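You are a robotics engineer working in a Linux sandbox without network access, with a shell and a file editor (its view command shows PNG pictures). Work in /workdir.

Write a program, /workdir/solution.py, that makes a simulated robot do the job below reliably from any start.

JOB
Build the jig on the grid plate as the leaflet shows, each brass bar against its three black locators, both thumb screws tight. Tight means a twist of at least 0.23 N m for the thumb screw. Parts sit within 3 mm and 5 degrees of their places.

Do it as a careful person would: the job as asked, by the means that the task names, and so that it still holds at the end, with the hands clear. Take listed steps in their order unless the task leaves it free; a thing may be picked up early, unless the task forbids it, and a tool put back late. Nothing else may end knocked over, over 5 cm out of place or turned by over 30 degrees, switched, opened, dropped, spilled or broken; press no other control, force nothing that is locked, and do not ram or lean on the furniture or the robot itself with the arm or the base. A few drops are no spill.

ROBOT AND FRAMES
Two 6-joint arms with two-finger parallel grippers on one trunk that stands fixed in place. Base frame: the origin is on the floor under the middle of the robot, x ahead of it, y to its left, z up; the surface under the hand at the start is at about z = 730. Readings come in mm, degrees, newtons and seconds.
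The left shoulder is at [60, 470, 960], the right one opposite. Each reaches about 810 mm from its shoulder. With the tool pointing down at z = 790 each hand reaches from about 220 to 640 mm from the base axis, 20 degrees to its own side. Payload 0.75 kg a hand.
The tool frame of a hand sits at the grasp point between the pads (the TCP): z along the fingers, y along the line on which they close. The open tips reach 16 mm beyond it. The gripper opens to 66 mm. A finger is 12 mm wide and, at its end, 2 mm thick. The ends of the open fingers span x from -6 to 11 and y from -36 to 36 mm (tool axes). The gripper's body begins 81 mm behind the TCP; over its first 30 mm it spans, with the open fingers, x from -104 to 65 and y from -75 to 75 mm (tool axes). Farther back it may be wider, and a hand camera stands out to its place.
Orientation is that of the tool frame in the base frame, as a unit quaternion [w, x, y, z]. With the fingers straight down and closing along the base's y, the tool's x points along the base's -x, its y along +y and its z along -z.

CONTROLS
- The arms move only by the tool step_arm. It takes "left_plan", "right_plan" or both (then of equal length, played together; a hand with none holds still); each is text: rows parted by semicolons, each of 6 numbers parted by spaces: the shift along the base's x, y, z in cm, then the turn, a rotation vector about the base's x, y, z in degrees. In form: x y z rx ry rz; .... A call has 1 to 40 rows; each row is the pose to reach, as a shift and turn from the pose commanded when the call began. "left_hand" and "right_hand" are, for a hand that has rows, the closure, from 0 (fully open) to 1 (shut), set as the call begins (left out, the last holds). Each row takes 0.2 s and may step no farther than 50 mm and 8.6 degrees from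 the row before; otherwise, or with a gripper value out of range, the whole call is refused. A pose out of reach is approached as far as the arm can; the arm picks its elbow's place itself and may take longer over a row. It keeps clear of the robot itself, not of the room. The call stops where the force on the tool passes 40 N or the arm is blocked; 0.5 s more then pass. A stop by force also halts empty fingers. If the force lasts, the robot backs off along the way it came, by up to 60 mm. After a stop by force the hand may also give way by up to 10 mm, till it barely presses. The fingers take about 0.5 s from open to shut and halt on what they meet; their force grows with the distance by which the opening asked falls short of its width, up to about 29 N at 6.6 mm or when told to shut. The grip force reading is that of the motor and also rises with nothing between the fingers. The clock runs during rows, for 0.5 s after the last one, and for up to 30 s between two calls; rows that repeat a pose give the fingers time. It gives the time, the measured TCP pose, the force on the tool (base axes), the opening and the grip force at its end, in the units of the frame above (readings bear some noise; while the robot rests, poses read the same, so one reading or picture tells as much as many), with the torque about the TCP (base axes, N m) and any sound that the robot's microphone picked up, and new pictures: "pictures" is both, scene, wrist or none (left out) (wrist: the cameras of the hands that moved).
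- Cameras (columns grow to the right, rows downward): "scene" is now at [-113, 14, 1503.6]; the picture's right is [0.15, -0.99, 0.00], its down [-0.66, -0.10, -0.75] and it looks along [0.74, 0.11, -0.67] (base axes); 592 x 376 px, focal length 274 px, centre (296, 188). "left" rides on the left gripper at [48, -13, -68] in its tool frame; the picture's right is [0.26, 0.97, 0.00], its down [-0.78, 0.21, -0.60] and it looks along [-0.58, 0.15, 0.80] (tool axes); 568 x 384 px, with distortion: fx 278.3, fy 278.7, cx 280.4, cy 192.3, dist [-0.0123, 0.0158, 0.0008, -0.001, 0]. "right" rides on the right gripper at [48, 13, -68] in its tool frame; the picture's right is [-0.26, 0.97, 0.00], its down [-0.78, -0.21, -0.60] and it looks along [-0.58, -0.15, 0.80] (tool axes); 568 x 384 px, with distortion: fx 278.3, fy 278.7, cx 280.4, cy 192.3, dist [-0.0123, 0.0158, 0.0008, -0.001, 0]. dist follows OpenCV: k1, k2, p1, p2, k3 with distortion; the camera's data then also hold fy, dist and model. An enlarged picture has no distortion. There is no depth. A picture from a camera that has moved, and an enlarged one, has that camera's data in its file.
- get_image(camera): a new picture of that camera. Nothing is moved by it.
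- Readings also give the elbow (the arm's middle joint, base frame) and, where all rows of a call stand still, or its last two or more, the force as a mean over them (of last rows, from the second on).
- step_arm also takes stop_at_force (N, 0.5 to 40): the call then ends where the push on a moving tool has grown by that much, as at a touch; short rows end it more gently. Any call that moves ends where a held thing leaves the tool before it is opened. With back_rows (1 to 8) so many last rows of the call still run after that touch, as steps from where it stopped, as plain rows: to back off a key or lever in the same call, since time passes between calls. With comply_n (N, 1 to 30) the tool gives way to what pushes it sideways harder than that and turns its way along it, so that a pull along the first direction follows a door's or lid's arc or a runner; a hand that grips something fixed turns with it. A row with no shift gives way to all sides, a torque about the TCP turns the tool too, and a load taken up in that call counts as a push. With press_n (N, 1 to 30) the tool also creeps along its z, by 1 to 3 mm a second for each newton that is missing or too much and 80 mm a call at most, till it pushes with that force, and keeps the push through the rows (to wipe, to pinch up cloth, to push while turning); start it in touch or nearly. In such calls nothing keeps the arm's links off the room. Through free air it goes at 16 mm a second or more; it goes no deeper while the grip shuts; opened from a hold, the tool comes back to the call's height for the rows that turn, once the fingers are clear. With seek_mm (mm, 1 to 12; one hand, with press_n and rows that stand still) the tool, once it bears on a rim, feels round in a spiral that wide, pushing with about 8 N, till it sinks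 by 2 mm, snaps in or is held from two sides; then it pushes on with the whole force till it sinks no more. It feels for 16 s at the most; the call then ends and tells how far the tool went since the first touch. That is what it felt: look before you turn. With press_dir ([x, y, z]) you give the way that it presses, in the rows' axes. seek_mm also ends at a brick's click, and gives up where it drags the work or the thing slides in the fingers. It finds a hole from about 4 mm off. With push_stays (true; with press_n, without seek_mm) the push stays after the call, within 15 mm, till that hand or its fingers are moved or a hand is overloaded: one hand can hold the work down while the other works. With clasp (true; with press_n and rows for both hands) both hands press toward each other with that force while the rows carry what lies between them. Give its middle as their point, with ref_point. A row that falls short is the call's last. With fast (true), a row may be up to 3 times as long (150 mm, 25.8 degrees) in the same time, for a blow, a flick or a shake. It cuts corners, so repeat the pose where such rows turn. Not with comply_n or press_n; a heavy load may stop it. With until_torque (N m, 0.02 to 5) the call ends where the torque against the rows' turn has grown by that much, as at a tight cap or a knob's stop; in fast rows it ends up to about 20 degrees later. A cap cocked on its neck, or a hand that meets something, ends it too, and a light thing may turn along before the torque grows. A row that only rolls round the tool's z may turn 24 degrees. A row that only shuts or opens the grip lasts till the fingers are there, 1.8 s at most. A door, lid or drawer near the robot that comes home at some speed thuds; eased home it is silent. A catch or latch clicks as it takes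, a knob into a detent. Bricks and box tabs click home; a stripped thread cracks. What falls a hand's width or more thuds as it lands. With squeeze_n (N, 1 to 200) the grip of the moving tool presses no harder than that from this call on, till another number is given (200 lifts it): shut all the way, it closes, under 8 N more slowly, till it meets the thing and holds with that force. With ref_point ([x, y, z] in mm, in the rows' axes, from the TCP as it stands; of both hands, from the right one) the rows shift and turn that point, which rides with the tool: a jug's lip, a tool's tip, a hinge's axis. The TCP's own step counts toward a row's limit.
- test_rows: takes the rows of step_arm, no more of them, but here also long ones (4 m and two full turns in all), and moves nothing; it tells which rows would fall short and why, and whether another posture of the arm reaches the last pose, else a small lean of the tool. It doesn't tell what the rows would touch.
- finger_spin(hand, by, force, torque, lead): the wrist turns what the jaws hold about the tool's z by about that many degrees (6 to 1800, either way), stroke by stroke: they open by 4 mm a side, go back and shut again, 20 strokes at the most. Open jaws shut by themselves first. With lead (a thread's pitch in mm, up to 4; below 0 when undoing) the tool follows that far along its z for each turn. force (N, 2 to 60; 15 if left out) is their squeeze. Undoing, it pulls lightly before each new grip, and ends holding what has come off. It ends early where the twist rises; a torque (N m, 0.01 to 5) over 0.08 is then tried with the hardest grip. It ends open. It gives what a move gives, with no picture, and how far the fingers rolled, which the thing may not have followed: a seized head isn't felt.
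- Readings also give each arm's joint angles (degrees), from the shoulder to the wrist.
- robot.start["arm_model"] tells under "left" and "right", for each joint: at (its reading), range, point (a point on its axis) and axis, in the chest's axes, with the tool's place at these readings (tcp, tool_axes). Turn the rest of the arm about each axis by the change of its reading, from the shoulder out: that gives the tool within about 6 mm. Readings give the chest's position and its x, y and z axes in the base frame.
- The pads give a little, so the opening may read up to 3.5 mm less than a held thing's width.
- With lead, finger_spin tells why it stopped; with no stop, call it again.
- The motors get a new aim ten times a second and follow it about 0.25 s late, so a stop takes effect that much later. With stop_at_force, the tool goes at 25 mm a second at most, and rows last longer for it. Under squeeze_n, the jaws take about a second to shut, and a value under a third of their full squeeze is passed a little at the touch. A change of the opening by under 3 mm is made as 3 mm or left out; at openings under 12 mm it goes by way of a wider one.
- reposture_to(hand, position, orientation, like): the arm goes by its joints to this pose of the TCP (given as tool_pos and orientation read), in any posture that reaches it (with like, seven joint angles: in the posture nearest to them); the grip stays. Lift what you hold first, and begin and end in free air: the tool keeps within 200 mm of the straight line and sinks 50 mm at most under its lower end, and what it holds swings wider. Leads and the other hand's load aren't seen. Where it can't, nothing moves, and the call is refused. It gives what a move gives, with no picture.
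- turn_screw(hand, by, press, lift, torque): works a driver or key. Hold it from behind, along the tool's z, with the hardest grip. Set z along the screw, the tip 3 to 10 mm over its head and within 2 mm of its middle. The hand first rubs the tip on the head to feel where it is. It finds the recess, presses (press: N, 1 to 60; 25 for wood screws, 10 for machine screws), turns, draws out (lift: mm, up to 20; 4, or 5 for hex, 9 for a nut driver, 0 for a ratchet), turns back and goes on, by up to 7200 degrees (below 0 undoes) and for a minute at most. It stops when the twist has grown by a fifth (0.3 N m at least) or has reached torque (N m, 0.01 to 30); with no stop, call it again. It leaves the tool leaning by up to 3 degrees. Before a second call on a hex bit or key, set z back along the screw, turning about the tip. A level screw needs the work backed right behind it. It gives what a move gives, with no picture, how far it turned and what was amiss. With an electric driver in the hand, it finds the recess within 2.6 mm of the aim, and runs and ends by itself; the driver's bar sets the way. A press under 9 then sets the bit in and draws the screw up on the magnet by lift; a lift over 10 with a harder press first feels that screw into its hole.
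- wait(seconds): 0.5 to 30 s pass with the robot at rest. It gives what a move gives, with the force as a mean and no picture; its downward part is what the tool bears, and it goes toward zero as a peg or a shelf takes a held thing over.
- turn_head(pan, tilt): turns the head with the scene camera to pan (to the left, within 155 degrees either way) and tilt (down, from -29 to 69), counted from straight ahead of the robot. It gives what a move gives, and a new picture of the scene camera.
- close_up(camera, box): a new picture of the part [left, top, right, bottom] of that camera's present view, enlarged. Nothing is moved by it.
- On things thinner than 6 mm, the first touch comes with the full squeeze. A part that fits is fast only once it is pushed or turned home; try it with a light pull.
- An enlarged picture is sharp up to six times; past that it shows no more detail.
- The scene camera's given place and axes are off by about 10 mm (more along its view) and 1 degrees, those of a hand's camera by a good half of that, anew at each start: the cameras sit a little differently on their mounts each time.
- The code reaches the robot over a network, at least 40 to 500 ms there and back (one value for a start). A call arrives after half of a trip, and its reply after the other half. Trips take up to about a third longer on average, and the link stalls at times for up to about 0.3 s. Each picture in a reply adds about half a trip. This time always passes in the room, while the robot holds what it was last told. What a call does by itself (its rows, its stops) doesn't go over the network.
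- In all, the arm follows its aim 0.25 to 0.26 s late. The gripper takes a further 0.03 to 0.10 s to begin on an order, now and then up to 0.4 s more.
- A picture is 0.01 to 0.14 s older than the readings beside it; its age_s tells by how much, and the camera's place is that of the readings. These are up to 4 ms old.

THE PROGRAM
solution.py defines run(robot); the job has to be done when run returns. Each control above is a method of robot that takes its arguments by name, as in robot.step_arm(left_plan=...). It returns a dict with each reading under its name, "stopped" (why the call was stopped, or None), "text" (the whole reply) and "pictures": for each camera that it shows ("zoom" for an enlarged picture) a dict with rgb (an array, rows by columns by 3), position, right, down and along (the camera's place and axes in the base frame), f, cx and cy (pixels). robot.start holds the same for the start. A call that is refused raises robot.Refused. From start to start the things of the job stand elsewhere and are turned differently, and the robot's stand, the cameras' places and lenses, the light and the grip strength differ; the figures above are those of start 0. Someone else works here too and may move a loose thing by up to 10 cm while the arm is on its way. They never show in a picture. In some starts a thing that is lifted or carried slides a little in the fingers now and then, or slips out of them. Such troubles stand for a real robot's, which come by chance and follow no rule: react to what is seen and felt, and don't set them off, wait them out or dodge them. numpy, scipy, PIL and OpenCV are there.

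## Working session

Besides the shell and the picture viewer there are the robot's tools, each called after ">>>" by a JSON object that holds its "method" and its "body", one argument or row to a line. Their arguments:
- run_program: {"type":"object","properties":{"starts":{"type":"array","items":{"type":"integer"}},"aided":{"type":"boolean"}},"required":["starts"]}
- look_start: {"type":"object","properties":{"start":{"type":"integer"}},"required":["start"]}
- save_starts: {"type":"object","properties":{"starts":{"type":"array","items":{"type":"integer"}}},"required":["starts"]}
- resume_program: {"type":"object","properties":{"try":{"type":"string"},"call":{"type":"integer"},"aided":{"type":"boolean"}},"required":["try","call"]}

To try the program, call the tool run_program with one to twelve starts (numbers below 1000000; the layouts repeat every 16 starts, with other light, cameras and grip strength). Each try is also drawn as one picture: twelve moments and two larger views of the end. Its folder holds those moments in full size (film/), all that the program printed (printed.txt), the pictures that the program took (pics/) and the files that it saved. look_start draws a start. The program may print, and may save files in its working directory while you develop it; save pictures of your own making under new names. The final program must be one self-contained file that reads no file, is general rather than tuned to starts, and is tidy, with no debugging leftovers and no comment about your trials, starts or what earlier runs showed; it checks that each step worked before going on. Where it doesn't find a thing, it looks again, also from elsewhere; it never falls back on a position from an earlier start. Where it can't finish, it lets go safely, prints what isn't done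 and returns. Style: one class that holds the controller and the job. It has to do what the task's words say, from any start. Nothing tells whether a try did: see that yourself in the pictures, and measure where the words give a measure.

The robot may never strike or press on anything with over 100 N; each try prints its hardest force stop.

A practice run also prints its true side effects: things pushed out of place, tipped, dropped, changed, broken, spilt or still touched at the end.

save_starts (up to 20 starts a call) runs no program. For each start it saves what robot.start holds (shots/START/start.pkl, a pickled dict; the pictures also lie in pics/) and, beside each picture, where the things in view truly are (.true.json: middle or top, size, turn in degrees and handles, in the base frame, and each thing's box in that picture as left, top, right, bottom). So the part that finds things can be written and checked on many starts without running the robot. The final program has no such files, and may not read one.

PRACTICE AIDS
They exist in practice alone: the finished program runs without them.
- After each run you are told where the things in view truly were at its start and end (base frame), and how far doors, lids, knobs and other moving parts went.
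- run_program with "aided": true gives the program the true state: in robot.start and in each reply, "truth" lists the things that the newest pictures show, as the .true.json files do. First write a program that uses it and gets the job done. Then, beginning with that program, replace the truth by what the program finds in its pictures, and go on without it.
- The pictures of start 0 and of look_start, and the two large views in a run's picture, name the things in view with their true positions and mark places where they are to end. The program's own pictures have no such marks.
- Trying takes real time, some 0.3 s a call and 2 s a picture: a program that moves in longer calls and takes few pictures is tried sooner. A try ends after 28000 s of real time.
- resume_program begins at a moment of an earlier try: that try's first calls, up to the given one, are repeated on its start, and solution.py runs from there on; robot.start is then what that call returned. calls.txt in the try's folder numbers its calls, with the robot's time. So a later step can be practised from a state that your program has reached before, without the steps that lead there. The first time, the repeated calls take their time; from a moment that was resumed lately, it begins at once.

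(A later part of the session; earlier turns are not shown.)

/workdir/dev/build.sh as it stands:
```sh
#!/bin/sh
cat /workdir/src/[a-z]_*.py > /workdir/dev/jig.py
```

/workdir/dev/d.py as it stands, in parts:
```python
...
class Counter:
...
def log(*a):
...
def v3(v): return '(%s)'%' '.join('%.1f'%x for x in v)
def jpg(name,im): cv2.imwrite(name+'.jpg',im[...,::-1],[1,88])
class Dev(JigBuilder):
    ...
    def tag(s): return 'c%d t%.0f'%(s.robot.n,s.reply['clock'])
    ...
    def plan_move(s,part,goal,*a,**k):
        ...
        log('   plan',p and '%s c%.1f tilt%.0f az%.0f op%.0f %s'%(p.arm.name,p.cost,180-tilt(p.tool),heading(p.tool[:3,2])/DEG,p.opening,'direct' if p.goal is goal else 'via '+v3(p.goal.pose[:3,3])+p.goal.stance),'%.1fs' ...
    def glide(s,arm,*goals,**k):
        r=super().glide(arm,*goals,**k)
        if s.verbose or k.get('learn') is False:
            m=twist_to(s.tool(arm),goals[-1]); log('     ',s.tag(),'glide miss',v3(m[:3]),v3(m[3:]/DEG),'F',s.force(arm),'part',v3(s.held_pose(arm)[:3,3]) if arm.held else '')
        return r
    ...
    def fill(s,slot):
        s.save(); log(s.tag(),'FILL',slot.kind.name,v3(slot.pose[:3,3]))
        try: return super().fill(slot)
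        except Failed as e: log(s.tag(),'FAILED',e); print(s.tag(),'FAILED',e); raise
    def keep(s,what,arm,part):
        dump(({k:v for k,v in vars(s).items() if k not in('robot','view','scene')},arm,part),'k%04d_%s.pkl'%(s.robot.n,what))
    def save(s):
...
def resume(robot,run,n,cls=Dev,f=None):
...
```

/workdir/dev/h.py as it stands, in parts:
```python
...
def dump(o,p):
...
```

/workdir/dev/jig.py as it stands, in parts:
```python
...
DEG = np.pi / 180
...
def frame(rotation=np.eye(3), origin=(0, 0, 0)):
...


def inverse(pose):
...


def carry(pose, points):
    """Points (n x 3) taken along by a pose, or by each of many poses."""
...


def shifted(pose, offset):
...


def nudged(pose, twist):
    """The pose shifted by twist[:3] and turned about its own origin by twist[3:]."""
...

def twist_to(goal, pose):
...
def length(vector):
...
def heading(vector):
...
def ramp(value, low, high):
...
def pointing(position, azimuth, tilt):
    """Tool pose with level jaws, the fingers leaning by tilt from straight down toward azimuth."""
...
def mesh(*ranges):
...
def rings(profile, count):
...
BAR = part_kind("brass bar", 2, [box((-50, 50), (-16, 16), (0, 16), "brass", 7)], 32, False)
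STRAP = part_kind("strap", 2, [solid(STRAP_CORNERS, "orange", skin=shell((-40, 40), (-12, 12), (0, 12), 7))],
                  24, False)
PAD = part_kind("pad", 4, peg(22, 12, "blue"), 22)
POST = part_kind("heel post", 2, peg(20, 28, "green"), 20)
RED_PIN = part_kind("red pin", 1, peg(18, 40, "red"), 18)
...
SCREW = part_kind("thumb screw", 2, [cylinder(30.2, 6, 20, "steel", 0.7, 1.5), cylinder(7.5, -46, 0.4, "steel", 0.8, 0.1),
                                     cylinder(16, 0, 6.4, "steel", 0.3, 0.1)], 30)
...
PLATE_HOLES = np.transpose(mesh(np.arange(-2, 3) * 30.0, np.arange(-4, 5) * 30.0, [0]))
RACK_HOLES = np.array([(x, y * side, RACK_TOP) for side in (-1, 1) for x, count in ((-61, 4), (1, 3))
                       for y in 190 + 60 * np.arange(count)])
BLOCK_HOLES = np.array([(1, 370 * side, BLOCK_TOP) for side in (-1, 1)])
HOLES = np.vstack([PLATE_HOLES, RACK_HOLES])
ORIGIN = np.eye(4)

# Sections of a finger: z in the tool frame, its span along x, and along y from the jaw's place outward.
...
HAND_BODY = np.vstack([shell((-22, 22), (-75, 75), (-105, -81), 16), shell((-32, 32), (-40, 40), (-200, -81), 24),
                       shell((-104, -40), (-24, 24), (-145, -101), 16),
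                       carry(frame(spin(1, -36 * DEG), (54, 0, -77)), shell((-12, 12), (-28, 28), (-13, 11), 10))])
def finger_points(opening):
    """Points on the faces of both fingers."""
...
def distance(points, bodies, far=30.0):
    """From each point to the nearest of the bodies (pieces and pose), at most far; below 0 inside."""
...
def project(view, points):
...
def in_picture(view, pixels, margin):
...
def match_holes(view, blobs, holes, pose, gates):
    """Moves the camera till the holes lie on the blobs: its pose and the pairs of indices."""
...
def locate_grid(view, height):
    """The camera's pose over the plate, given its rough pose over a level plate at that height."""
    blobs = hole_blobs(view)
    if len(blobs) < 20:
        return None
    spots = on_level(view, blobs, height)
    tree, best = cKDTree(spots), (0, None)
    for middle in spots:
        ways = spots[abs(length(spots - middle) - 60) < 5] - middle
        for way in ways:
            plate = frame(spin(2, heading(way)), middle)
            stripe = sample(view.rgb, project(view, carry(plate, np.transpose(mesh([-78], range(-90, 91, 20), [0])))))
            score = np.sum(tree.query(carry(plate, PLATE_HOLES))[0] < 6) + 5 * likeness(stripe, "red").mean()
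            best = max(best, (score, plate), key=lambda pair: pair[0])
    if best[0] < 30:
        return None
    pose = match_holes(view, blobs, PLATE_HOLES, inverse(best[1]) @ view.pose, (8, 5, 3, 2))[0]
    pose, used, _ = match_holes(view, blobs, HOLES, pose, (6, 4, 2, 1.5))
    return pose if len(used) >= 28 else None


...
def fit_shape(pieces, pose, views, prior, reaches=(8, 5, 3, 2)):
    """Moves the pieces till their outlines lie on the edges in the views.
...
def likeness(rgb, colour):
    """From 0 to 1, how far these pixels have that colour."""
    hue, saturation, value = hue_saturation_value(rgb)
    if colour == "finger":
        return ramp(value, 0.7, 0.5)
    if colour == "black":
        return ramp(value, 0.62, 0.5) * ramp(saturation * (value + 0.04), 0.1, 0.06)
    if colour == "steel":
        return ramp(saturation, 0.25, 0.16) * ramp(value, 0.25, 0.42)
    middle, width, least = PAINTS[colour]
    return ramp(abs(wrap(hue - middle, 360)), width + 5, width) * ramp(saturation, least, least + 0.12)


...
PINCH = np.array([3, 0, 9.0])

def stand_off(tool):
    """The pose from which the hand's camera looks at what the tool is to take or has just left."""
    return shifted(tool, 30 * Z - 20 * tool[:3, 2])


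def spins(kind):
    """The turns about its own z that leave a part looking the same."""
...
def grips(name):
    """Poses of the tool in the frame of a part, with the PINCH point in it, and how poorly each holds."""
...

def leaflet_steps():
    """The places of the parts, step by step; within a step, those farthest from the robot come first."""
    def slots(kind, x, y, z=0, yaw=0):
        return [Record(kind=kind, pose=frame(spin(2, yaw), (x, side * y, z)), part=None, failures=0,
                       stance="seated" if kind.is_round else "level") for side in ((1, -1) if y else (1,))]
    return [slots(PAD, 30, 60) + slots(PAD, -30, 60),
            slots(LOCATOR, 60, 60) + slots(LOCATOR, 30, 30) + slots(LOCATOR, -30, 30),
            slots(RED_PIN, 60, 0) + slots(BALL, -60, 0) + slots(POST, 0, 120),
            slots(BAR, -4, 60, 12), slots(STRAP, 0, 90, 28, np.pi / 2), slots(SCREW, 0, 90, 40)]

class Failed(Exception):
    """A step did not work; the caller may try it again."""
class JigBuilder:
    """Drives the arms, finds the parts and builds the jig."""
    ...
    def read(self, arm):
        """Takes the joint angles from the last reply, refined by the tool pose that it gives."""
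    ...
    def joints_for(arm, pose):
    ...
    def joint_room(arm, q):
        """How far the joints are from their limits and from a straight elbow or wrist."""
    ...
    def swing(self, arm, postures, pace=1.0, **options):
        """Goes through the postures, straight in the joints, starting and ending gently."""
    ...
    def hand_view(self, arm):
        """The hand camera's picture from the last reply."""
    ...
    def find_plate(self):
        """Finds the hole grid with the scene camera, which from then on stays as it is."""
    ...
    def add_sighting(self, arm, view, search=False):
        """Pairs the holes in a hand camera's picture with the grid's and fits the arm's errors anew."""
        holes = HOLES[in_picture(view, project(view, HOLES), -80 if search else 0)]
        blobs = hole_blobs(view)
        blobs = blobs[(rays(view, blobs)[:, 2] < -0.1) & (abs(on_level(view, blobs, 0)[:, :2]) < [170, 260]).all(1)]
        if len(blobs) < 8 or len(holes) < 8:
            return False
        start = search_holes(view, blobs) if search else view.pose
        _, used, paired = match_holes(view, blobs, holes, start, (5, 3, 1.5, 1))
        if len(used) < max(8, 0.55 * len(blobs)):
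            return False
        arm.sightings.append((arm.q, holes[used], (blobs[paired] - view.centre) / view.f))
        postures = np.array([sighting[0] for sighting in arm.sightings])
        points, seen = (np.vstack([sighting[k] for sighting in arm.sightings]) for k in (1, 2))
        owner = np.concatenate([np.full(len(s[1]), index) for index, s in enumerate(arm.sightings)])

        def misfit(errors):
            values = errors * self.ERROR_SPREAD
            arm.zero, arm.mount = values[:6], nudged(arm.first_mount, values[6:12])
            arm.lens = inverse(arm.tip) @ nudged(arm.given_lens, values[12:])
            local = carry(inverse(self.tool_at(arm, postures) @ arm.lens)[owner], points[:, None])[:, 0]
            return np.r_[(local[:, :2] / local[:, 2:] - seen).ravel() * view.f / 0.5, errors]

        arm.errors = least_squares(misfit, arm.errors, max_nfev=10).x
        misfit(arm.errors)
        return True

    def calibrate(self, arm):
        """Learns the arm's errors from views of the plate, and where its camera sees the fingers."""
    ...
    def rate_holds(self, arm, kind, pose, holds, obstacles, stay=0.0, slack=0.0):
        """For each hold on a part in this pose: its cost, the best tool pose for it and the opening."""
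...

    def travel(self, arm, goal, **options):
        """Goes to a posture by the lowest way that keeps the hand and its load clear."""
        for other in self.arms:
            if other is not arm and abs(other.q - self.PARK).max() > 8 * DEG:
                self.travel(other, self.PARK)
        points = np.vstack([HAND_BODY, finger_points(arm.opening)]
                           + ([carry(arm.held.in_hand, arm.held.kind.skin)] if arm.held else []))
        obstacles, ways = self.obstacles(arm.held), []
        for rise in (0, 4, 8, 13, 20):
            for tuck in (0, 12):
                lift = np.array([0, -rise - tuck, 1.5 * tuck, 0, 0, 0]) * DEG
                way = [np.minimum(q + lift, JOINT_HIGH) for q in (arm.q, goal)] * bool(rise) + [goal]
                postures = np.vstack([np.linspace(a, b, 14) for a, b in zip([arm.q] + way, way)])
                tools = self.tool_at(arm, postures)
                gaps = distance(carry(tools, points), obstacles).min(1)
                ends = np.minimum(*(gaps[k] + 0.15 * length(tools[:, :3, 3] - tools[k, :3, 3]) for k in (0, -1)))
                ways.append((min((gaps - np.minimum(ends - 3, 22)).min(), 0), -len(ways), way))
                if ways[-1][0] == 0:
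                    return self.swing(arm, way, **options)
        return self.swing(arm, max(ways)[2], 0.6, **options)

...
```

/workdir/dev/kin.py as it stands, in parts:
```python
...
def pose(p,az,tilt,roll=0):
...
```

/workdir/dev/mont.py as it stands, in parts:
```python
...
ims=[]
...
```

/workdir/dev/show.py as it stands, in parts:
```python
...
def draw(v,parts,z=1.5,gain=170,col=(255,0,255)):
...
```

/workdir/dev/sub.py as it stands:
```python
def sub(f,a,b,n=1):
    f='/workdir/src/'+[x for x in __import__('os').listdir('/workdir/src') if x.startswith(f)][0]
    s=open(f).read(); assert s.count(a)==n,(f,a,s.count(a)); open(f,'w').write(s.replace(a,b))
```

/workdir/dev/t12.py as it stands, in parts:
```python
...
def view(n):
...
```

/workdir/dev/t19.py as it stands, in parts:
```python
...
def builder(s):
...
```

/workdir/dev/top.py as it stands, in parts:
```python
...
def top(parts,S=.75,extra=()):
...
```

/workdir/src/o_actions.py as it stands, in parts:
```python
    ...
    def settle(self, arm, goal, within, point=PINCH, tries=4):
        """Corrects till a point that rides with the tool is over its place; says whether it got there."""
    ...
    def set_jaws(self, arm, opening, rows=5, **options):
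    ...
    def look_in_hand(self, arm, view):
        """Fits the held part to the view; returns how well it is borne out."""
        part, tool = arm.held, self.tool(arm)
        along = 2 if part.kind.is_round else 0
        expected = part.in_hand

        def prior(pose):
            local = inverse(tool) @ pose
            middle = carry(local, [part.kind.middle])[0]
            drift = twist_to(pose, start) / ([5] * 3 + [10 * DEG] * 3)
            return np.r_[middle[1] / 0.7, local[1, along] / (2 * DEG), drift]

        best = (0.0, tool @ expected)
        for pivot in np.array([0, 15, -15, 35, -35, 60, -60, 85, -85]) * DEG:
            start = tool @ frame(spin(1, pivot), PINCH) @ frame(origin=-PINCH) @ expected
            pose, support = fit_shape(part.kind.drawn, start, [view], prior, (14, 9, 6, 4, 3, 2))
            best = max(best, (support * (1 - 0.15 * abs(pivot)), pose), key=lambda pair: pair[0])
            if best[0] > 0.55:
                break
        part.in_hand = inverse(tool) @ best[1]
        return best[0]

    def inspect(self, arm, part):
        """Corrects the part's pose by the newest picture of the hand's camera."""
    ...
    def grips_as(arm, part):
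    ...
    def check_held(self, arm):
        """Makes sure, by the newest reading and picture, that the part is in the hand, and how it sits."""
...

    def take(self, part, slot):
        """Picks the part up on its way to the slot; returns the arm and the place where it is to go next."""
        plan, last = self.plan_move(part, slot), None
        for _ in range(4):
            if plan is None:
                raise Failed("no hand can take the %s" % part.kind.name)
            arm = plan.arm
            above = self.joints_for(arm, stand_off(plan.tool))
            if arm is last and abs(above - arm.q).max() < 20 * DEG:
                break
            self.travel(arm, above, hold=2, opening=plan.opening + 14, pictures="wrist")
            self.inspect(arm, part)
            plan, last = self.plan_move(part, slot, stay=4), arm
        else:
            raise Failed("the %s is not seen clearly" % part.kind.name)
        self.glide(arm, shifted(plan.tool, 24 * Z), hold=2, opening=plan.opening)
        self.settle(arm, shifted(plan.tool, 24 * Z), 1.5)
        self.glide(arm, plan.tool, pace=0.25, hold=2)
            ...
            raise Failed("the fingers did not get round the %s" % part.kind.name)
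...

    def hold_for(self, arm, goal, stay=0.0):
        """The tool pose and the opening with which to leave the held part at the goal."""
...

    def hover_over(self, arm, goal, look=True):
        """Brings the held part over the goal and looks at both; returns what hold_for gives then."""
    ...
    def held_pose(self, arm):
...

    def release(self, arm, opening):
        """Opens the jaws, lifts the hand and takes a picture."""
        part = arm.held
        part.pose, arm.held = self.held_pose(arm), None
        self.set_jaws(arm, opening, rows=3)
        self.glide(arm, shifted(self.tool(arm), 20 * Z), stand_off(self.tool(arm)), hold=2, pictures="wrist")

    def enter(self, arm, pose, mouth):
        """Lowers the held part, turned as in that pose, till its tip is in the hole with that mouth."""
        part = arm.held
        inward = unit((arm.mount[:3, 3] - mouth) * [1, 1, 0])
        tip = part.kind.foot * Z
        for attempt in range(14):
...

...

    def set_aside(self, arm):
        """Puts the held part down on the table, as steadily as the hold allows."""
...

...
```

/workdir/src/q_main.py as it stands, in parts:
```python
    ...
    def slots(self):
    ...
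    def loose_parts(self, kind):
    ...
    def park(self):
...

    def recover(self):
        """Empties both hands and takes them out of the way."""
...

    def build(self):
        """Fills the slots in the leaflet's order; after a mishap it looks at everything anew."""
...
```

View /workdir/pics/a.png

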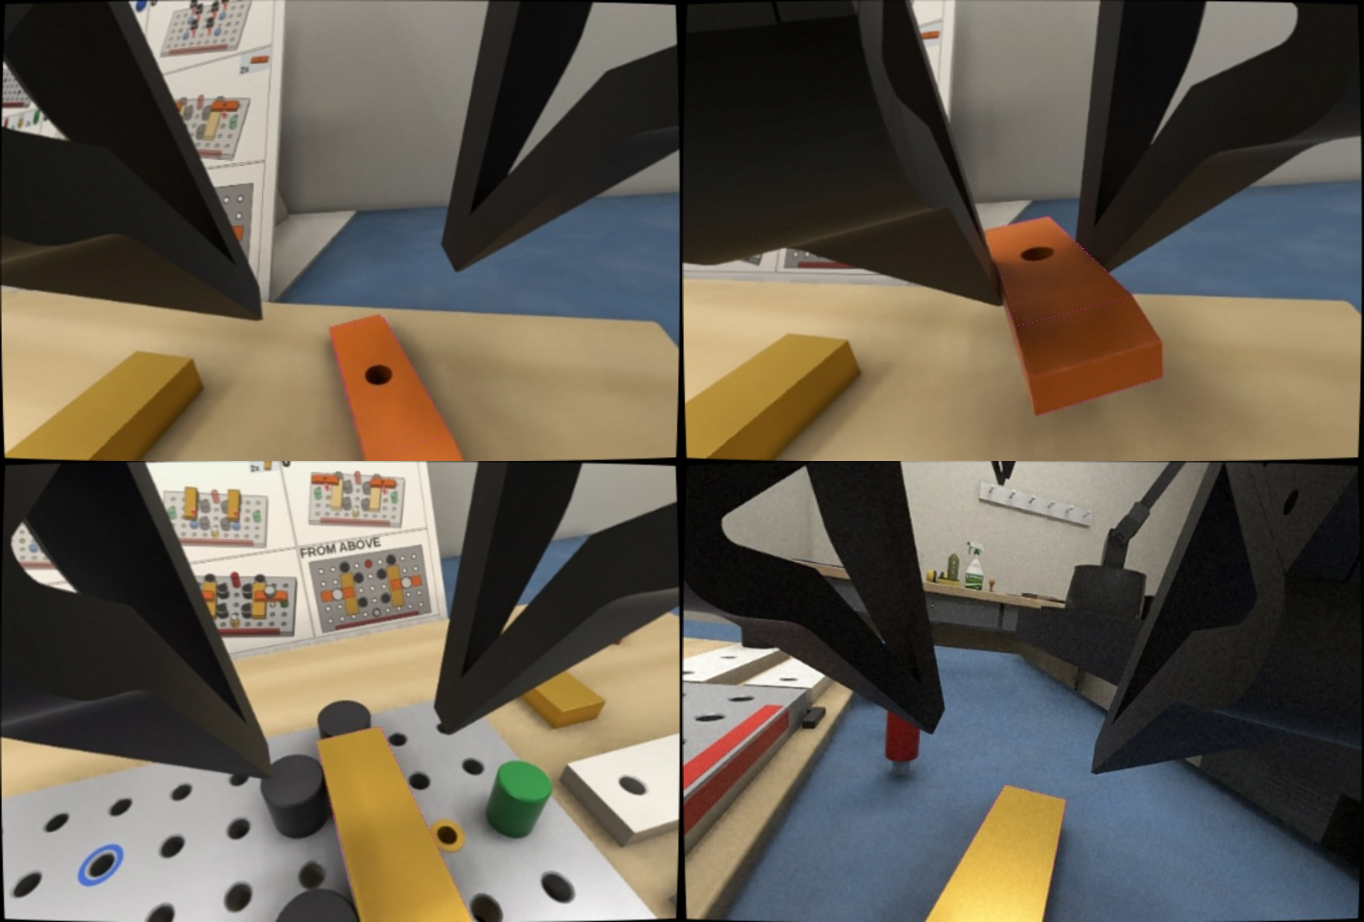

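```bash
cd /workdir/dev; python - <<'E'
from sub import sub
sub('e','''def stand_off(tool):
    """The pose from which the hand's camera looks at what the tool is to take or has just left."""
    return shifted(tool, 30 * Z - 20 * tool[:3, 2])


''','')
sub('b','''                  24, False)
''','''                  24, False)
STRAP.drawn += [Record(points=rings([(z, 4.5)], 32), colour="hole", hides=False) for z in (0, 12)]
''')
sub('c','''    if colour == "finger":
''','''    if colour in ("finger", "hole"):
''')
sub('b',"HOLES = np.vstack([PLATE_HOLES, RACK_HOLES])\n","HOLES = np.vstack([PLATE_HOLES, RACK_HOLES])\nBORES = HOLES - 0.6 * Z  # where the holes look dark, below their chamfers\n")
sub('c',"pose, used, _ = match_holes(view, blobs, HOLES, pose, (6, 4, 2, 1.5))","pose, used, _ = match_holes(view, blobs, BORES, pose, (6, 4, 2, 1.5))")
sub('m',"holes = HOLES[in_picture(view, project(view, HOLES), -80 if search else 0)]","holes = BORES[in_picture(view, project(view, BORES), -80 if search else 0)]")
sub('m',"""
        def misfit(errors):""","""        spread = np.where(owner == owner[-1], 0.3, 1.0)[:, None] / view.f

        def misfit(errors):""")
sub('m',"return np.r_[(local[:, :2] / local[:, 2:] - seen).ravel() * view.f / 0.5, errors]","return np.r_[((local[:, :2] / local[:, 2:] - seen) / spread).ravel(), errors]")
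sub('o','''        expected = part.in_hand
''','''        expected = part.in_hand
        view.blockers = view.blockers + self.obstacles(part)
''')
sub('o',"best = max(best, (support * (1 - 0.15 * abs(pivot)), pose), key=lambda pair: pair[0])\n            if best[0] > 0.55:",
"best = max(best, (support - 0.12 * bool(pivot), pose), key=lambda pair: pair[0])\n            if best[0] > 0.5:")
s=open('/workdir/src/o_actions.py').read()
a=s.index('    def take(self'); z=s.index('    def hold_for')
s=s[:a]+'''    def stand_off(self, arm, tool, part):
        """A clear pose over the tool's from which the hand's camera has the whole part in view."""
        backs, rises = mesh(np.array([1, 0.5, 0]) * part.kind.radius, [30, 45, 65])
        poses = shifted(tool, np.outer(rises, Z) - np.outer(backs, (tool @ arm.lens)[:3, 2]))
        gaps = distance(carry(poses, np.vstack([HAND_BODY, finger_points(66)])), self.obstacles()).min(1)
        room = self.joint_room(arm, self.joints_for(arm, poses)) / DEG
        return poses[np.argmax(np.minimum(gaps, 12) + 3 * np.minimum(room, 4) + backs / 25 - rises / 20)]

    def approach(self, part, slot):
        """Brings a hand to where it sees the part, and plans its hold from there."""
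        last = None
        for _ in range(5):
            stay = 4 * (last is not None)
            plan = self.plan_move(part, slot, stay) or self.plan_turn(part, stay)
            if plan is None:
                raise Failed("no hand can take the %s" % part.kind.name)
            arm = plan.arm
            posture = self.joints_for(arm, self.stand_off(arm, plan.tool, part))
            if arm is last and abs(posture - arm.q).max() < 20 * DEG:
                return plan
            self.travel(arm, posture, hold=2, opening=min(plan.opening + 14, 66), pictures="wrist")
            self.inspect(arm, part)
            last = arm
        raise Failed("the %s is not seen clearly" % part.kind.name)

    def grip(self, plan, part):
        """Lowers the open fingers round the part and shuts them."""
        arm, above = plan.arm, shifted(plan.tool, 22 * Z)
        level = shifted(plan.tool, max(self.tool(arm)[2, 3] - plan.tool[2, 3] - 10, 23) * Z)
        self.glide(arm, level, above, hold=2, opening=plan.opening)
        self.settle(arm, above, 1.5)
        self.glide(arm, plan.tool, pace=0.25, hold=2)
        if not self.settle(arm, plan.tool, 1.3, tries=2) and length(twist_to(plan.tool, self.tool(arm))[:3]) > 4:
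            raise Failed("the fingers did not get round the %s" % part.kind.name)
        self.set_jaws(arm, 0)

    def lift(self, arm, part):
        if not self.grips_as(arm, part):
            raise Failed("the fingers missed the %s" % part.kind.name)
        arm.held, part.in_hand = part, inverse(self.tool(arm)) @ part.pose
        self.glide(arm, shifted(self.tool(arm), part.kind.hover * Z), hold=2, pictures="wrist")
        self.check_held(arm)

'''+s[z:]
a=s.index('    def release(self'); z=s.index('    def enter')
s=s[:a]+'''    def release(self, arm, opening):
        arm.held.pose, part, arm.held = self.held_pose(arm), arm.held, None
        self.withdraw(arm, part, opening)

    def withdraw(self, arm, part, opening):
        """Opens the jaws, lifts the hand off the part and takes a picture of it."""
        self.set_jaws(arm, opening, rows=3)
        tool = self.tool(arm)
        away = self.stand_off(arm, tool, part)
        self.glide(arm, shifted(tool, max(away[2, 3] - tool[2, 3] - 10, 23) * Z), away, hold=2, pictures="wrist")

'''+s[z:]
a=s.index('    def set_aside')
s=s[:a]+'''    def start_screw(self, arm, slot):
        """Puts the screw through the strap's hole and stands it in the mouth of the thread."""
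        strap = min((part for part in self.parts if part.kind is STRAP),
                    key=lambda part: length(part.pose[:3, 3] - slot.pose[:3, 3]))
        tool, opening = self.hover_over(arm, slot)
        self.inspect(arm, strap)
        self.enter(arm, tool @ arm.held.in_hand, carry(strap.pose, [STRAP.high * Z])[0])
        tool = self.hold_for(arm, slot, stay=4)[0]
        self.glide(arm, shifted(tool, 10 * Z), pace=0.25, hold=2)
        self.settle(arm, shifted(tool, 10 * Z), 0.7)
        self.glide(arm, shifted(tool, Z), pace=0.2, hold=2, learn=False)
        if self.held_pose(arm)[2, 3] > slot.pose[2, 3] + 9:
            raise Failed("the thumb screw does not go through the strap")
        self.release(arm, opening)

    def stroke_arc(self, arm, screw):
        """Tool poses round the screw's head, clockwise, over as wide an angle as the arm can turn it."""
        head, arcs = screw.pose[:3, 3] * [1, 1, 0] + 53 * Z, []
        azimuths = heading(head - arm.mount[:3, 3]) + np.arange(90, -91, -5) * DEG
        for tilt in np.arange(12, 55, 4) * DEG:
            tools = pointing(head, azimuths, tilt) @ frame(origin=-PINCH)
            free = self.joint_room(arm, self.joints_for(arm, shifted(tools, 5 * Z))) > 6 * DEG
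            free &= distance(carry(tools, HAND_BODY), self.obstacles()).min(1) > 8
            arcs += [tools[run][free[run]] for run in np.split(np.arange(len(free)), np.flatnonzero(~free))]
        return max(arcs, key=len)

    def head_pose(self, arm, screw, slot):
        """Where the newest picture shows the head of a screw that stands in the slot."""
        start = frame(origin=(*slot.pose[:2, 3], screw.pose[2, 3]))
        return fit_shape([SCREW.drawn[0], SCREW.drawn[-1]], start, [self.hand_view(arm)],
                         lambda pose: twist_to(pose, start) / [0.5, 0.5, 3, 0.01, 0.01, 0.01])

    def tighten(self, screw, slot):
        """Turns the screw in, stroke by stroke, till three strokes in a row meet the twist that counts as tight."""
        arm, arc = max(((arm, self.stroke_arc(arm, screw)) for arm in self.arms), key=lambda pair: len(pair[1]))
        if len(arc) < 8:
            raise Failed("no hand can turn the thumb screw")
        middle, place, stops, heights = carry(arc[0], [PINCH])[0], len(arc) // 2, 0, []
        self.travel(arm, self.joints_for(arm, shifted(arc[place], 35 * Z)), opening=48)
        self.glide(arm, shifted(arc[place], (screw.pose[2, 3] - 40) * Z))
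        while stops < 3:
            back = shifted(arc[place::-1], (screw.pose[2, 3] - 40) * Z)
            self.swing(arm, self.joints_for(arm, back), hold=2, pictures="wrist")
            screw.pose, support = self.head_pose(arm, screw, slot)
            heights.append(screw.pose[2, 3] - slot.pose[2, 3])
            turned = int(720 / 5 / len(arc))
            if support < 0.3 or (len(heights) > 2 * turned and heights[-2 * turned] - heights[-1] < 0.6):
                raise Failed("the thumb screw does not draw in")
            centre = (screw.pose if heights[-1] < 3 else slot.pose)[:3, 3] * [1, 1, 0] + (53 + heights[-1]) * Z
            stroke = shifted(arc, centre - middle)
            self.settle(arm, stroke[0], 1.0, tries=3)
            self.set_jaws(arm, 0, rows=4)
            if not self.grips_as(arm, screw):
                raise Failed("the fingers missed the thumb screw")
            postures = self.joints_for(arm, shifted(stroke, -(3 if heights[-1] > 3 else 1) * Z))
            free = self.swing(arm, postures, hold=1, learn=False, until_torque=TIGHT + 0.02)
            place, stops = np.argmin(length(postures - arm.q)), 0 if free else stops + 1
            if not free and heights[-1] < 1.8 and stops < 3:
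                self.swing(arm, postures[place:place + 9], 0.5, hold=1, learn=False)
                place = np.argmin(length(postures - arm.q))
            self.set_jaws(arm, 46, rows=2)
        self.withdraw(arm, screw, 48)
        if heights[-1] > 1.8:
            raise Failed("the thumb screw binds before it is down")

'''+s[a:]
open('/workdir/src/o_actions.py','w').write(s)
sub('f','def leaflet_steps():','TIGHT = 0.23  # N m\n\n\ndef leaflet_steps():')
sub('n','''    def travel(self''','''    def plan_turn(self, part, stay=0.0):
        """A hold askew to a long part that lies out of reach: shutting the jaws turns it to where it can be taken."""
        if part.kind.is_round:
            return None
        kind, obstacles, plans = part.kind, self.obstacles(part), []
        holds, weakness = grips(kind.name)
        central = abs(carry(holds, [PINCH])[:, 0, 0]) < 5
        for angle in np.array([15, 25, 33, 40, 46, -15, -25, -33, -40, -46]) * DEG:
            turned = nudged(part.pose, np.r_[0, 0, 0, angle * Z])
            crowded = ramp(distance(carry(turned, kind.skin) + 3 * Z, obstacles).min(), 2, -10)
            for arm in self.arms:
                rate = self.rate_holds(arm, kind, turned, holds[central], obstacles, stay)
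                fingers = carry(rate.tool, finger_points(66))
                gap, straddle = (distance(fingers, bodies, 6.0).min(1) for bodies in (obstacles, [(kind.pieces, part.pose)]))
                cost = rate.cost + weakness[central] + 8 * crowded + 3 * ramp(straddle, 6, 0) ** 2
                cost[(gap < 0.3) | (straddle < 1.5)] = np.inf
                plans.append(Record(arm=arm, cost=cost.min(), tool=rate.tool[cost.argmin()], opening=66, goal=None,
                                    turned=turned))
        plan = min(plans, key=lambda plan: plan.cost)
        return plan if np.isfinite(plan.cost) else None

    def travel(self''')
s=open('/workdir/src/q_main.py').read()
a=s.index('        for _ in range(4):\n            arm, goal'); z=s.index('    def recover')
s=s[:a]+'''        if slot.kind is not SCREW or length(part.pose[:2, 3] - slot.pose[:2, 3]) > 5:
            self.bring(part, slot)
        if slot.kind is SCREW:
            self.tighten(part, slot)
        if length(part.pose[:3, 3] - slot.pose[:3, 3]) > 2.5:
            raise Failed("the %s does not sit in its place" % part.kind.name)
        slot.part = part

    def bring(self, part, slot):
        """Takes the part to the slot, turning it or handing it over by way of the table where need be."""
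        finish = {BAR.name: self.lay_bar, STRAP.name: self.put_down, SCREW.name: self.start_screw}
        for _ in range(6):
            plan = self.approach(part, slot)
            self.grip(plan, part)
            if plan.goal is None:
                part.pose = plan.turned
                self.withdraw(plan.arm, part, 66)
            else:
                self.lift(plan.arm, part)
                leave = finish.get(part.kind.name, self.seat_peg) if plan.goal is slot else self.put_down
                leave(plan.arm, plan.goal)
                part.stance = plan.goal.stance
            if plan.goal is slot and part.kind is SCREW:
                return
            self.inspect(plan.arm, part)
            if plan.goal is slot:
                return
        raise Failed("the %s can't be turned the right way" % part.kind.name)

'''+s[z:]
open('/workdir/src/q_main.py','w').write(s)
s=open('d.py').read()
s=s.replace("    def glide(s","""    def plan_turn(s,part,*a):
        p=super().plan_turn(part,*a); log('   turn',p and '%s c%.1f tilt%.0f az%.0f by%.0f'%(p.arm.name,p.cost,180-tilt(p.tool),heading(p.tool[:3,2])/DEG,twist_to(p.turned,part.pose)[5]/DEG)); return p
    def head_pose(s,arm,screw,slot):
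        p,sup=super().head_pose(arm,screw,slot); log('  ',s.tag(),'head',v3(p[:3,3]),'s%.2f'%sup); jpg('k%04d_head'%s.robot.n,draw(s.hand_view(arm),[Record(kind=SCREW,pose=p)],1)); return p,sup
    def send(s,arm,aims,*a,**k):
        r=super().send(arm,aims,*a,**k)
        if 'until_torque' in k or not r: log('     ',s.tag(),'sent',r,'Tz',s.reply[arm.name+'_ft_torque'][2],'g',s.reply[arm.name+'_gripper_force'],(s.reply['stopped'] or '')[:20],'REACH' if 'out of reach' in s.reply['text'] else '')
        return r
    def glide(s""")
s+='''def full(robot):
    b=Dev(Counter(robot))
    try:
        b.find_plate()
        for a in b.arms: b.park(); b.calibrate(a); log(b.tag(),'calibrated',a.name,len(a.sightings),a.errors.round(1))
        b.park(); b.save(); b.build()
    except Failed as e: print('GAVE UP',e)
    finally: b.save(); print(b.tag(),'filled',sum(bool(s.part) for s in b.slots()),'failures',sum(s.failures for s in b.slots()))
'''
open('d.py','w').write(s)
E
sh build.sh; cat > t23.py <<'E'
from d import *
from t19 import builder
for s in map(int,sys.argv[1:]):
    b=builder(s); b.steps=leaflet_steps(); txt='%d:'%s
    for slot in b.slots():
        c=b.loose_parts(slot.kind)
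        if not c: continue
        p=max(c,key=lambda p:p.pose[1,3]*np.sign(slot.pose[1,3]))
        if not p.kind.is_round:
            for k in range(3):
                if b.plan_move(p,slot): break
                t=b.plan_turn(p); txt+=' [%s %s]'%(p.kind.name,t and '%s c%.1f tilt%.0f by%.0f'%(t.arm.name,t.cost,(180-tilt(t.tool))*-np.sign(t.tool[2,0]),twist_to(t.turned,p.pose)[5]/DEG))
                if not t: break
                p.pose=t.turned
        p.pose=slot.pose; slot.part=p
        if p.kind is SCREW: txt+=' arcs %s'%[(len(A),round(180-tilt(A[0])) if len(A) else 0) for A in (b.stroke_arc(a,p) for a in b.arms)]
    print(txt,flush=True)
E
export OMP_NUM_THREADS=1; python t23.py 0 5 6 7 8 & python t23.py 9 10 13 15; wait; head -20 ../runs/015_start5/solution.py
```

```text
0: arcs [(25, 40), (7, 52)] arcs [(0, 0), (29, 32)]
9: [brass bar left c4.0 tilt30 by46] arcs [(31, 20), (15, 48)] arcs [(7, 52), (37, 12)]
5: [strap left c1.3 tilt50 by40] arcs [(31, 20), (15, 48)] arcs [(7, 52), (37, 12)]
6: [strap left c1.3 tilt50 by40] arcs [(31, 20), (15, 48)] arcs [(7, 52), (37, 12)]
7: [strap None] arcs [(29, 24), (0, 0)] arcs [(9, 52), (23, 36)]
8: [brass bar right c1.1 tilt45 by-33] arcs [(31, 20), (15, 48)] arcs [(7, 52), (37, 12)]
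10: [strap right c2.2 tilt50 by-40] arcs [(19, 40), (15, 48)] arcs [(0, 0), (35, 12)]
13: [strap left c1.1 tilt50 by40] arcs [(29, 24), (0, 0)] arcs [(9, 52), (23, 36)]
15: [strap right c4.2 tilt50 by46] arcs [(29, 24), (0, 0)] arcs [(9, 52), (23, 36)]
import sys; sys.path.insert(0,'/workdir/dev')
from h import *
def run(robot):
    b=JigBuilder(robot); L,R=b.arms
    for a in b.arms: b.swing(a,[b.PARK])
    v=b.find_plate(); b.view=v
    for a in b.arms:
        b.calibrate(a); b.swing(a,[b.PARK])
        print(a.name,len(a.sightings),a.errors,twist_to(a.tip,ORIGIN))
    save(b)
```

```bash
cd /workdir/dev; python - <<'E'
from sub import sub
sub('n','''        central = abs(carry(holds, [PINCH])[:, 0, 0]) < 5
        for angle in np.array([15, 25, 33, 40, 46, -15, -25, -33, -40, -46]) * DEG:
            turned = nudged(part.pose, np.r_[0, 0, 0, angle * Z])
''','''        places = carry(holds, [PINCH])[:, 0, 0].round()
        for angle, place in zip(*mesh(np.outer([-1, 1], [15, 25, 33, 40, 45, 50]).ravel() * DEG, [-24, -12, 0, 12, 24])):
            turned = nudged(part.pose @ frame(origin=place * X), np.r_[0, 0, 0, angle * Z]) @ frame(origin=-place * X)
            central = places == place
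''')
E
sh build.sh; time python t23.py 7 15 9
```

```text
7: [strap right c4.9 tilt55 by50] arcs [(29, 24), (0, 0)] arcs [(9, 52), (23, 36)]
15: [strap right c3.6 tilt50 by50] arcs [(29, 24), (0, 0)] arcs [(9, 52), (23, 36)]
9: [brass bar left c3.8 tilt30 by45] arcs [(31, 20), (15, 48)] arcs [(7, 52), (37, 12)]
real	0m5.487s
user	0m6.338s
sys	0m0.117s
```

```bash
cd /workdir/dev; python - <<'E'
from sub import sub
open('/workdir/src/q_main.py','a').write('''
    def get_ready(self):
        for arm in self.arms:
            self.swing(arm, [self.PARK])
        self.find_plate()
        for arm in self.arms:
            self.calibrate(arm)
            self.swing(arm, [self.PARK])

    def do_job(self):
        try:
            self.get_ready()
            self.build()
            self.park()
        except Failed as trouble:
            print("stopped:", trouble)
            self.recover()
        for slot in self.slots():
            if not slot.part:
                print("not done: %s at (%.0f, %.0f) on the plate" % (slot.kind.name, *slot.pose[:2, 3]))


def run(robot):
    JigBuilder(robot).do_job()
''')
s=open('d.py').read()
s=s[:s.index('def full(')]+'''def full(robot):
    b=Dev(Counter(robot))
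    try: b.do_job()
    finally: fin(b)
def fin(b):
    b.save(); log(b.tag(),'END'); print(b.tag(),'filled',sum(bool(s.part) for s in b.slots()),'failures',sum(s.failures for s in b.slots()))
def go_on(robot,run,n):
    b=resume(robot,run,n); b.get_ready=lambda:None; b.save=lambda:dump({k:v for k,v in vars(b).items() if k not in('robot','view','get_ready','save','keep','survey')},'s%d.pkl'%b.robot.n)
    try: b.do_job()
    finally: fin(b)
'''
s=s.replace("if k not in('robot','view','scene')","if k not in('robot','view','scene','get_ready','save')")
s=s.replace("log(s.tag(),'FAILED',e); print(s.tag(),'FAILED',e); raise","log(s.tag(),'FAILED',e); raise")
s=s.replace("    def glide(s","""    def calibrate(s,a):
        super().calibrate(a); log(s.tag(),'calibrated',a.name,len(a.sightings),a.errors.round(1))
    def glide(s""")
open('d.py','w').write(s)
E
sh build.sh; cat > ../solution.py <<'E'
import sys; sys.path.insert(0,'/workdir/dev')
from d import *
def run(robot): full(robot)
E
```

```text
(no output)
```

>>> {"method": "run_program", "body": {
  "starts": [0,3,5,10],
  "aided": true
}}

```text
start 0: the program ran to its end; ended at 832 s after 401 calls; force stops 1, the hardest at 40 N; side effects: none; picture: runs/026_start0/film.png
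truly, at the start (base frame, mm): rest pad middle [455.0, -23.0, 742.0], turned -11.0 degrees; rest pad middle [454.0, 86.0, 742.0], turned -10.0 degrees; locator middle [571.0, 170.0, 763.0], turned -90.0 degrees; locator middle [571.0, 230.0, 763.0], turned -90.0 degrees; locator middle [571.0, 290.0, 763.0], turned -90.0 degrees; heel post middle [464.0, 392.0, 750.0], turned -38.0 degrees; brass bar middle [674.0, 190.0, 750.0], turned -90.0 degrees; strap clamp middle [689.0, 250.0, 748.0], turned 22.0 degrees; rest pad middle [503.0, -426.0, 742.0], turned -165.0 degrees; rest pad middle [471.0, -193.0, 754.0], turned -78.0 degrees; locator middle [571.0, -210.0, 763.0], turned -90.0 degrees; locator middle [571.0, -270.0, 763.0], turned -90.0 degrees; locator middle [462.0, -346.0, 749.0], turned -46.0 degrees; heel post middle [440.0, -413.0, 750.0], turned -176.0 degrees; brass bar middle [674.0, -230.0, 750.0], turned -90.0 degrees; strap clamp middle [651.0, -354.0, 748.0], turned 140.0 degrees
truly, at the end (base frame, mm): rest pad middle [539.0, 40.0, 762.0], turned -42.0 degrees; rest pad middle [599.0, 40.0, 762.0], turned -69.0 degrees; locator middle [539.0, 10.0, 769.0], turned -159.0 degrees; locator middle [599.0, 10.0, 769.0], turned -140.0 degrees; locator middle [629.0, 40.0, 769.0], turned -143.0 degrees; heel post middle [569.0, 100.0, 770.0], turned 128.0 degrees; brass bar middle [384.0, -19.0, 738.0], turned 180.0 degrees; strap clamp middle [689.0, 250.0, 748.0], turned 22.0 degrees; rest pad middle [599.0, -80.0, 762.0], turned 144.0 degrees; rest pad middle [539.0, -80.0, 762.0], turned -62.0 degrees; locator middle [539.0, -50.0, 769.0], turned -83.0 degrees; locator middle [599.0, -50.0, 769.0], turned -34.0 degrees; locator middle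 [629.0, -80.0, 769.0], turned 24.0 degrees; heel post middle [569.0, -140.0, 770.0], turned 115.0 degrees; brass bar middle [565.0, -80.0, 782.0], turned -90.0 degrees; strap clamp middle [651.0, -354.0, 748.0], turned 140.0 degrees
the brass bar is not where it was
the left arm was stopped: stopped in row 4 (left hand): the force on the tool passed its limit at 40 N (the readings are from after the stop); the commanded pose is now the measured one
no hand can take the brass bar
no hand can take the brass bar
no hand can take the brass bar
no hand can take the brass bar
no hand can take the brass bar
no hand can take the brass bar
stopped: gave up on a brass bar
not done: brass bar at (-4, 60) on the plate
not done: strap at (0, 90) on the plate
not done: strap at (0, -90) on the plate
not done: thumb screw at (0, 90) on the plate
not done: thumb screw at (0, -90) on the plate
c401 t806 filled 15 failures 8

start 3: the program ran to its end; ended at 2089 s after 843 calls; force stops 0; side effects: none; picture: runs/026_start3/film.png
truly, at the start (base frame, mm): rest pad middle [360.0, 44.0, 742.0], turned -10.0 degrees; rest pad middle [395.0, 197.0, 742.0], turned 92.0 degrees; locator middle [521.0, 170.0, 763.0], turned -90.0 degrees; locator middle [403.0, 253.0, 749.0], turned 9.0 degrees; locator middle [488.0, 311.0, 761.0], turned 167.0 degrees; heel post middle [400.0, 144.0, 750.0], turned -30.0 degrees; brass bar middle [624.0, 190.0, 750.0], turned -90.0 degrees; strap clamp middle [633.0, 300.0, 748.0], turned -129.0 degrees; rest pad middle [428.0, -359.0, 754.0], turned -71.0 degrees; rest pad middle [408.0, -82.0, 742.0], turned 80.0 degrees; locator middle [375.0, -223.0, 744.0], turned -99.0 degrees; locator middle [521.0, -270.0,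 763.0], turned -90.0 degrees; locator middle [521.0, -330.0, 763.0], turned -90.0 degrees; heel post middle [388.0, -385.0, 750.0], turned 30.0 degrees; brass bar middle [624.0, -230.0, 750.0], turned -90.0 degrees; strap clamp middle [677.0, -304.0, 748.0], turned 66.0 degrees
truly, at the end (base frame, mm): locator middle [489.0, 10.0, 769.0], turned -93.0 degrees; locator middle [549.0, 9.0, 769.0], turned -56.0 degrees; locator middle [580.0, 40.0, 769.0], turned 135.0 degrees; heel post middle [520.0, 100.0, 770.0], turned -36.0 degrees; brass bar middle [514.0, 41.0, 782.0], turned -90.0 degrees; strap clamp middle [519.0, 70.0, 796.0], turned 89.0 degrees; locator middle [489.0, -50.0, 769.0], turned -170.0 degrees; locator middle [549.0, -50.0, 769.0], turned -113.0 degrees; locator middle [579.0, -80.0, 769.0], turned -47.0 degrees; heel post middle [519.0, -140.0, 770.0], turned -116.0 degrees; brass bar middle [515.0, -80.0, 782.0], turned -90.0 degrees; strap clamp middle [518.0, -111.0, 796.0], turned 92.0 degrees; datum ball middle [459.0, -20.0, 774.0], turned -27.0 degrees; setting post middle [579.0, -21.0, 776.0], turned -92.0 degrees; thumb screw middle [519.0, 70.0, 789.0], turned 31.0 degrees; thumb screw middle [519.0, -111.0, 789.0], turned 136.0 degrees
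the right arm was stopped: stopped in row 7 (right hand): the held thing left the tool; the commanded pose is now the measured one
the red pin is not where it was
the red pin can't be turned the right way
the strap is not where it was
the thumb screw does not draw in
the thumb screw does not draw in
no loose thumb screw is seen
no loose thumb screw is seen
no loose thumb screw is seen
no loose thumb screw is seen
no loose thumb screw is seen
no loose thumb screw is seen
no loose thumb screw is seen
no loose thumb screw is seen
no loose thumb screw is seen
no loose thumb screw is seen
no loose thumb screw is seen
no loose thumb screw is seen
no loose thumb screw is seen
stopped: gave up on a thumb screw
not done: thumb screw at (0, 90) on the plate
not done: thumb screw at (0, -90) on the plate
c843 t2015 filled 18 failures 19

start 5: the program ran to its end; ended at 1393 s after 563 calls; force stops 0; side effects: none; picture: runs/026_start5/film.png
truly, at the start (base frame, mm): rest pad middle [459.0, 170.0, 756.0], turned -90.0 degrees; rest pad middle [384.0, 54.0, 742.0], turned 177.0 degrees; locator middle [521.0, 170.0, 763.0], turned -90.0 degrees; locator middle [489.0, 230.0, 763.0], turned 127.0 degrees; locator middle [521.0, 290.0, 763.0], turned -90.0 degrees; heel post middle [394.0, 284.0, 750.0], turned 91.0 degrees; brass bar middle [624.0, 190.0, 750.0], turned -90.0 degrees; strap clamp middle [656.0, 299.0, 748.0], turned -108.0 degrees; rest pad middle [388.0, -373.0, 742.0], turned -60.0 degrees; rest pad middle [479.0, -428.0, 742.0], turned -86.0 degrees; locator middle [521.0, -210.0, 763.0], turned -90.0 degrees; locator middle [403.0, -249.0, 749.0], turned -106.0 degrees; locator middle [521.0, -330.0, 763.0], turned -90.0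 degrees; heel post middle [375.0, -184.0, 750.0], turned 169.0 degrees; brass bar middle [624.0, -230.0, 750.0], turned -90.0 degrees; strap clamp middle [681.0, -320.0, 748.0], turned 31.0 degrees
truly, at the end (base frame, mm): locator middle [490.0, 9.0, 769.0], turned -88.0 degrees; locator middle [549.0, 9.0, 769.0], turned -170.0 degrees; locator middle [580.0, 38.0, 769.0], turned -45.0 degrees; heel post middle [520.0, 99.0, 770.0], turned -10.0 degrees; brass bar middle [516.0, 39.0, 782.0], turned -90.0 degrees; strap clamp middle [520.0, 69.0, 796.0], turned -90.0 degrees; rest pad middle [489.0, -81.0, 762.0], turned 158.0 degrees; rest pad middle [549.0, -81.0, 762.0], turned -164.0 degrees; locator middle [489.0, -51.0, 769.0], turned -88.0 degrees; locator middle [549.0, -51.0, 769.0], turned -138.0 degrees; locator middle [579.0, -81.0, 769.0], turned 26.0 degrees; heel post middle [519.0, -141.0, 770.0], turned -87.0 degrees; brass bar middle [514.0, -81.0, 782.0], turned -90.0 degrees; strap clamp middle [518.0, -111.0, 796.0], turned 90.0 degrees; datum ball middle [459.0, -21.0, 774.0], turned -5.0 degrees; setting post middle [579.0, -21.0, 776.0], turned -131.0 degrees
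the strap is not where it was
the thumb screw does not draw in
no loose thumb screw is seen
no loose thumb screw is seen
no loose thumb screw is seen
no loose thumb screw is seen
no loose thumb screw is seen
no loose thumb screw is seen
no loose thumb screw is seen
stopped: gave up on a thumb screw
not done: thumb screw at (0, -90) on the plate
c563 t1362 filled 19 failures 9

start 10: the program ran to its end; ended at 68 s after 25 calls; force stops 1, the hardest at 48 N; side effects: none; picture: runs/026_start10/film.png
truly, at the start (base frame, mm): rest pad middle [428.0, 151.0, 742.0], turned 139.0 degrees; rest pad middle [437.0, 336.0, 742.0], turned -170.0 degrees; locator middle [571.0, 120.0, 763.0], turned -90.0 degrees; locator middle [571.0, 180.0, 763.0], turned -90.0 degrees; locator middle [571.0, 240.0, 763.0], turned -90.0 degrees; heel post middle [461.0, 233.0, 750.0], turned -120.0 degrees; brass bar middle [674.0, 140.0, 750.0], turned -90.0 degrees; strap clamp middle [710.0, 313.0, 748.0], turned -17.0 degrees; rest pad middle [440.0, -422.0, 742.0], turned -100.0 degrees; rest pad middle [438.0, -313.0, 742.0], turned 32.0 degrees; locator middle [571.0, -260.0, 763.0], turned -90.0 degrees; locator middle [571.0, -320.0, 763.0], turned -90.0 degrees; locator middle [538.0, -374.0, 761.0], turned 180.0 degrees; heel post middle [411.0, -370.0, 750.0], turned -105.0 degrees; brass bar middle [674.0, -280.0, 750.0], turned -90.0 degrees; strap clamp middle [726.0, -375.0, 748.0], turned 90.0 degrees
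truly, at the end (base frame, mm): rest pad middle [428.0, 151.0, 742.0], turned 139.0 degrees; rest pad middle [437.0, 336.0, 742.0], turned -170.0 degrees; locator middle [571.0, 120.0, 763.0], turned -90.0 degrees; locator middle [571.0, 180.0, 763.0], turned -90.0 degrees; locator middle [571.0, 240.0, 763.0], turned -90.0 degrees; heel post middle [461.0, 233.0, 750.0], turned -120.0 degrees; brass bar middle [674.0, 140.0, 750.0], turned -90.0 degrees; strap clamp middle [710.0, 313.0, 748.0], turned -17.0 degrees; rest pad middle [440.0, -422.0, 742.0], turned -100.0 degrees; rest pad middle [438.0, -313.0, 742.0], turned 32.0 degrees; locator middle [571.0, -260.0, 763.0], turned -90.0 degrees; locator middle [571.0, -320.0, 763.0], turned -90.0 degrees; locator middle [538.0, -374.0, 761.0], turned 180.0 degrees; heel post middle [411.0, -370.0, 750.0], turned -105.0 degrees; brass bar middle [674.0, -280.0, 750.0], turned -90.0 degrees; strap clamp middle [726.0, -375.0, 748.0], turned 90.0 degrees
stopped: the right arm was stopped: stopped in row 7 (right hand): the force on the tool passed its limit at 48 N (the readings are from after the stop); the commanded pose is now the measured one
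not done: pad at (30, 60) on the plate
not done: pad at (30, -60) on the plate
not done: pad at (-30, 60) on the plate
not done: pad at (-30, -60) on the plate
not done: locator at (60, 60) on the plate
not done: locator at (60, -60) on the plate
not done: locator at (30, 30) on the plate
not done: locator at (30, -30) on the plate
not done: locator at (-30, 30) on the plate
not done: locator at (-30, -30) on the plate
not done: red pin at (60, 0) on the plate
not done: datum ball at (-60, 0) on the plate
not done: heel post at (0, 120) on the plate
not done: heel post at (0, -120) on the plate
not done: brass bar at (-4, 60) on the plate
not done: brass bar at (-4, -60) on the plate
not done: strap at (0, 90) on the plate
not done: strap at (0, -90) on the plate
not done: thumb screw at (0, 90) on the plate
not done: thumb screw at (0, -90) on the plate
c25 t68 filled 0 failures 0
```

```bash
cd /workdir; cat > dev/lg.sh <<'E'
#!/bin/sh
# lg.sh RUN from to : log lines by call number
awk -v a=$2 -v z=$3 '{ if (match($0,/c[0-9]+ t/)) n=substr($0,RSTART+1,RLENGTH-3)+0 } n>=a && n<=z' /workdir/runs/$1/log.txt | sed 's/  */ /g' | cut -c1-${4:-150}
E
cat > dev/km.py <<'E'
import sys,glob,cv2,numpy as np
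# km.py RUN cols scale call...   montage of k-pictures
run,cols,sc=sys.argv[1],int(sys.argv[2]),float(sys.argv[3]); ims=[]
for c in sys.argv[4:]:
    r,c=c.split(':') if ':' in c else (run,c)
    for f in sorted(glob.glob('/workdir/runs/%s/k%04d_*.jpg'%(r,int(c)))):
        im=cv2.resize(cv2.imread(f)[::-1,::-1],(int(852*sc),int(576*sc)),interpolation=cv2.INTER_AREA); cv2.putText(im,f.split('/')[-1][1:-4],(3,14),0,.45,(0,255,255),1); ims.append(im)
while len(ims)%cols: ims.append(ims[0]*0)
cv2.imwrite('/workdir/pics/a.png',np.vstack([np.hstack(ims[i:i+cols]) for i in range(0,len(ims),cols)]))
E
chmod +x dev/lg.sh; grep -h FAILED runs/026_start0/log.txt | head -3; grep -h FAILED runs/026_start3/log.txt | head -7;  grep -h FAILED runs/026_start5/log.txt | head -3; cat runs/026_start10/log.txt; tail -3 runs/026_start10/calls.txt; python dev/mont.py 026_start10 'pics/*right.png' 4 .5
```

```text
c318 t694 FAILED the brass bar is not where it was
c336 t734 FAILED the left arm was stopped: stopped in row 4 (left hand): the force on the tool passed its limit at 40 N (the readings are from after the stop); the commanded pose is now the measured one
c369 t798 FAILED no hand can take the brass bar
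c134 t322 FAILED the right arm was stopped: stopped in row 7 (right hand): the held thing left the tool; the commanded pose is now the measured one
c246 t601 FAILED the red pin is not where it was
c335 t877 FAILED the red pin can't be turned the right way
c537 t1376 FAILED the strap is not where it was
c664 t1722 FAILED the thumb screw does not draw in
c762 t2006 FAILED the thumb screw does not draw in
c771 t2015 FAILED no loose thumb screw is seen
c326 t787 FAILED the strap is not where it was
c518 t1353 FAILED the thumb screw does not draw in
c527 t1362 FAILED no loose thumb screw is seen
c17 t39 calibrated left 8 [-0.   0.1 -0.3  0.1 -0.3 -0.2  0.7  0.3 -1.2 -0.1 -0.6  0.  -0.8 -1.9 -0.8 -0.9  0.4  0.2]
c25 t68 END
23 61.9 s step_arm
24 63.4 s step_arm
25 68.1 s step_arm
```

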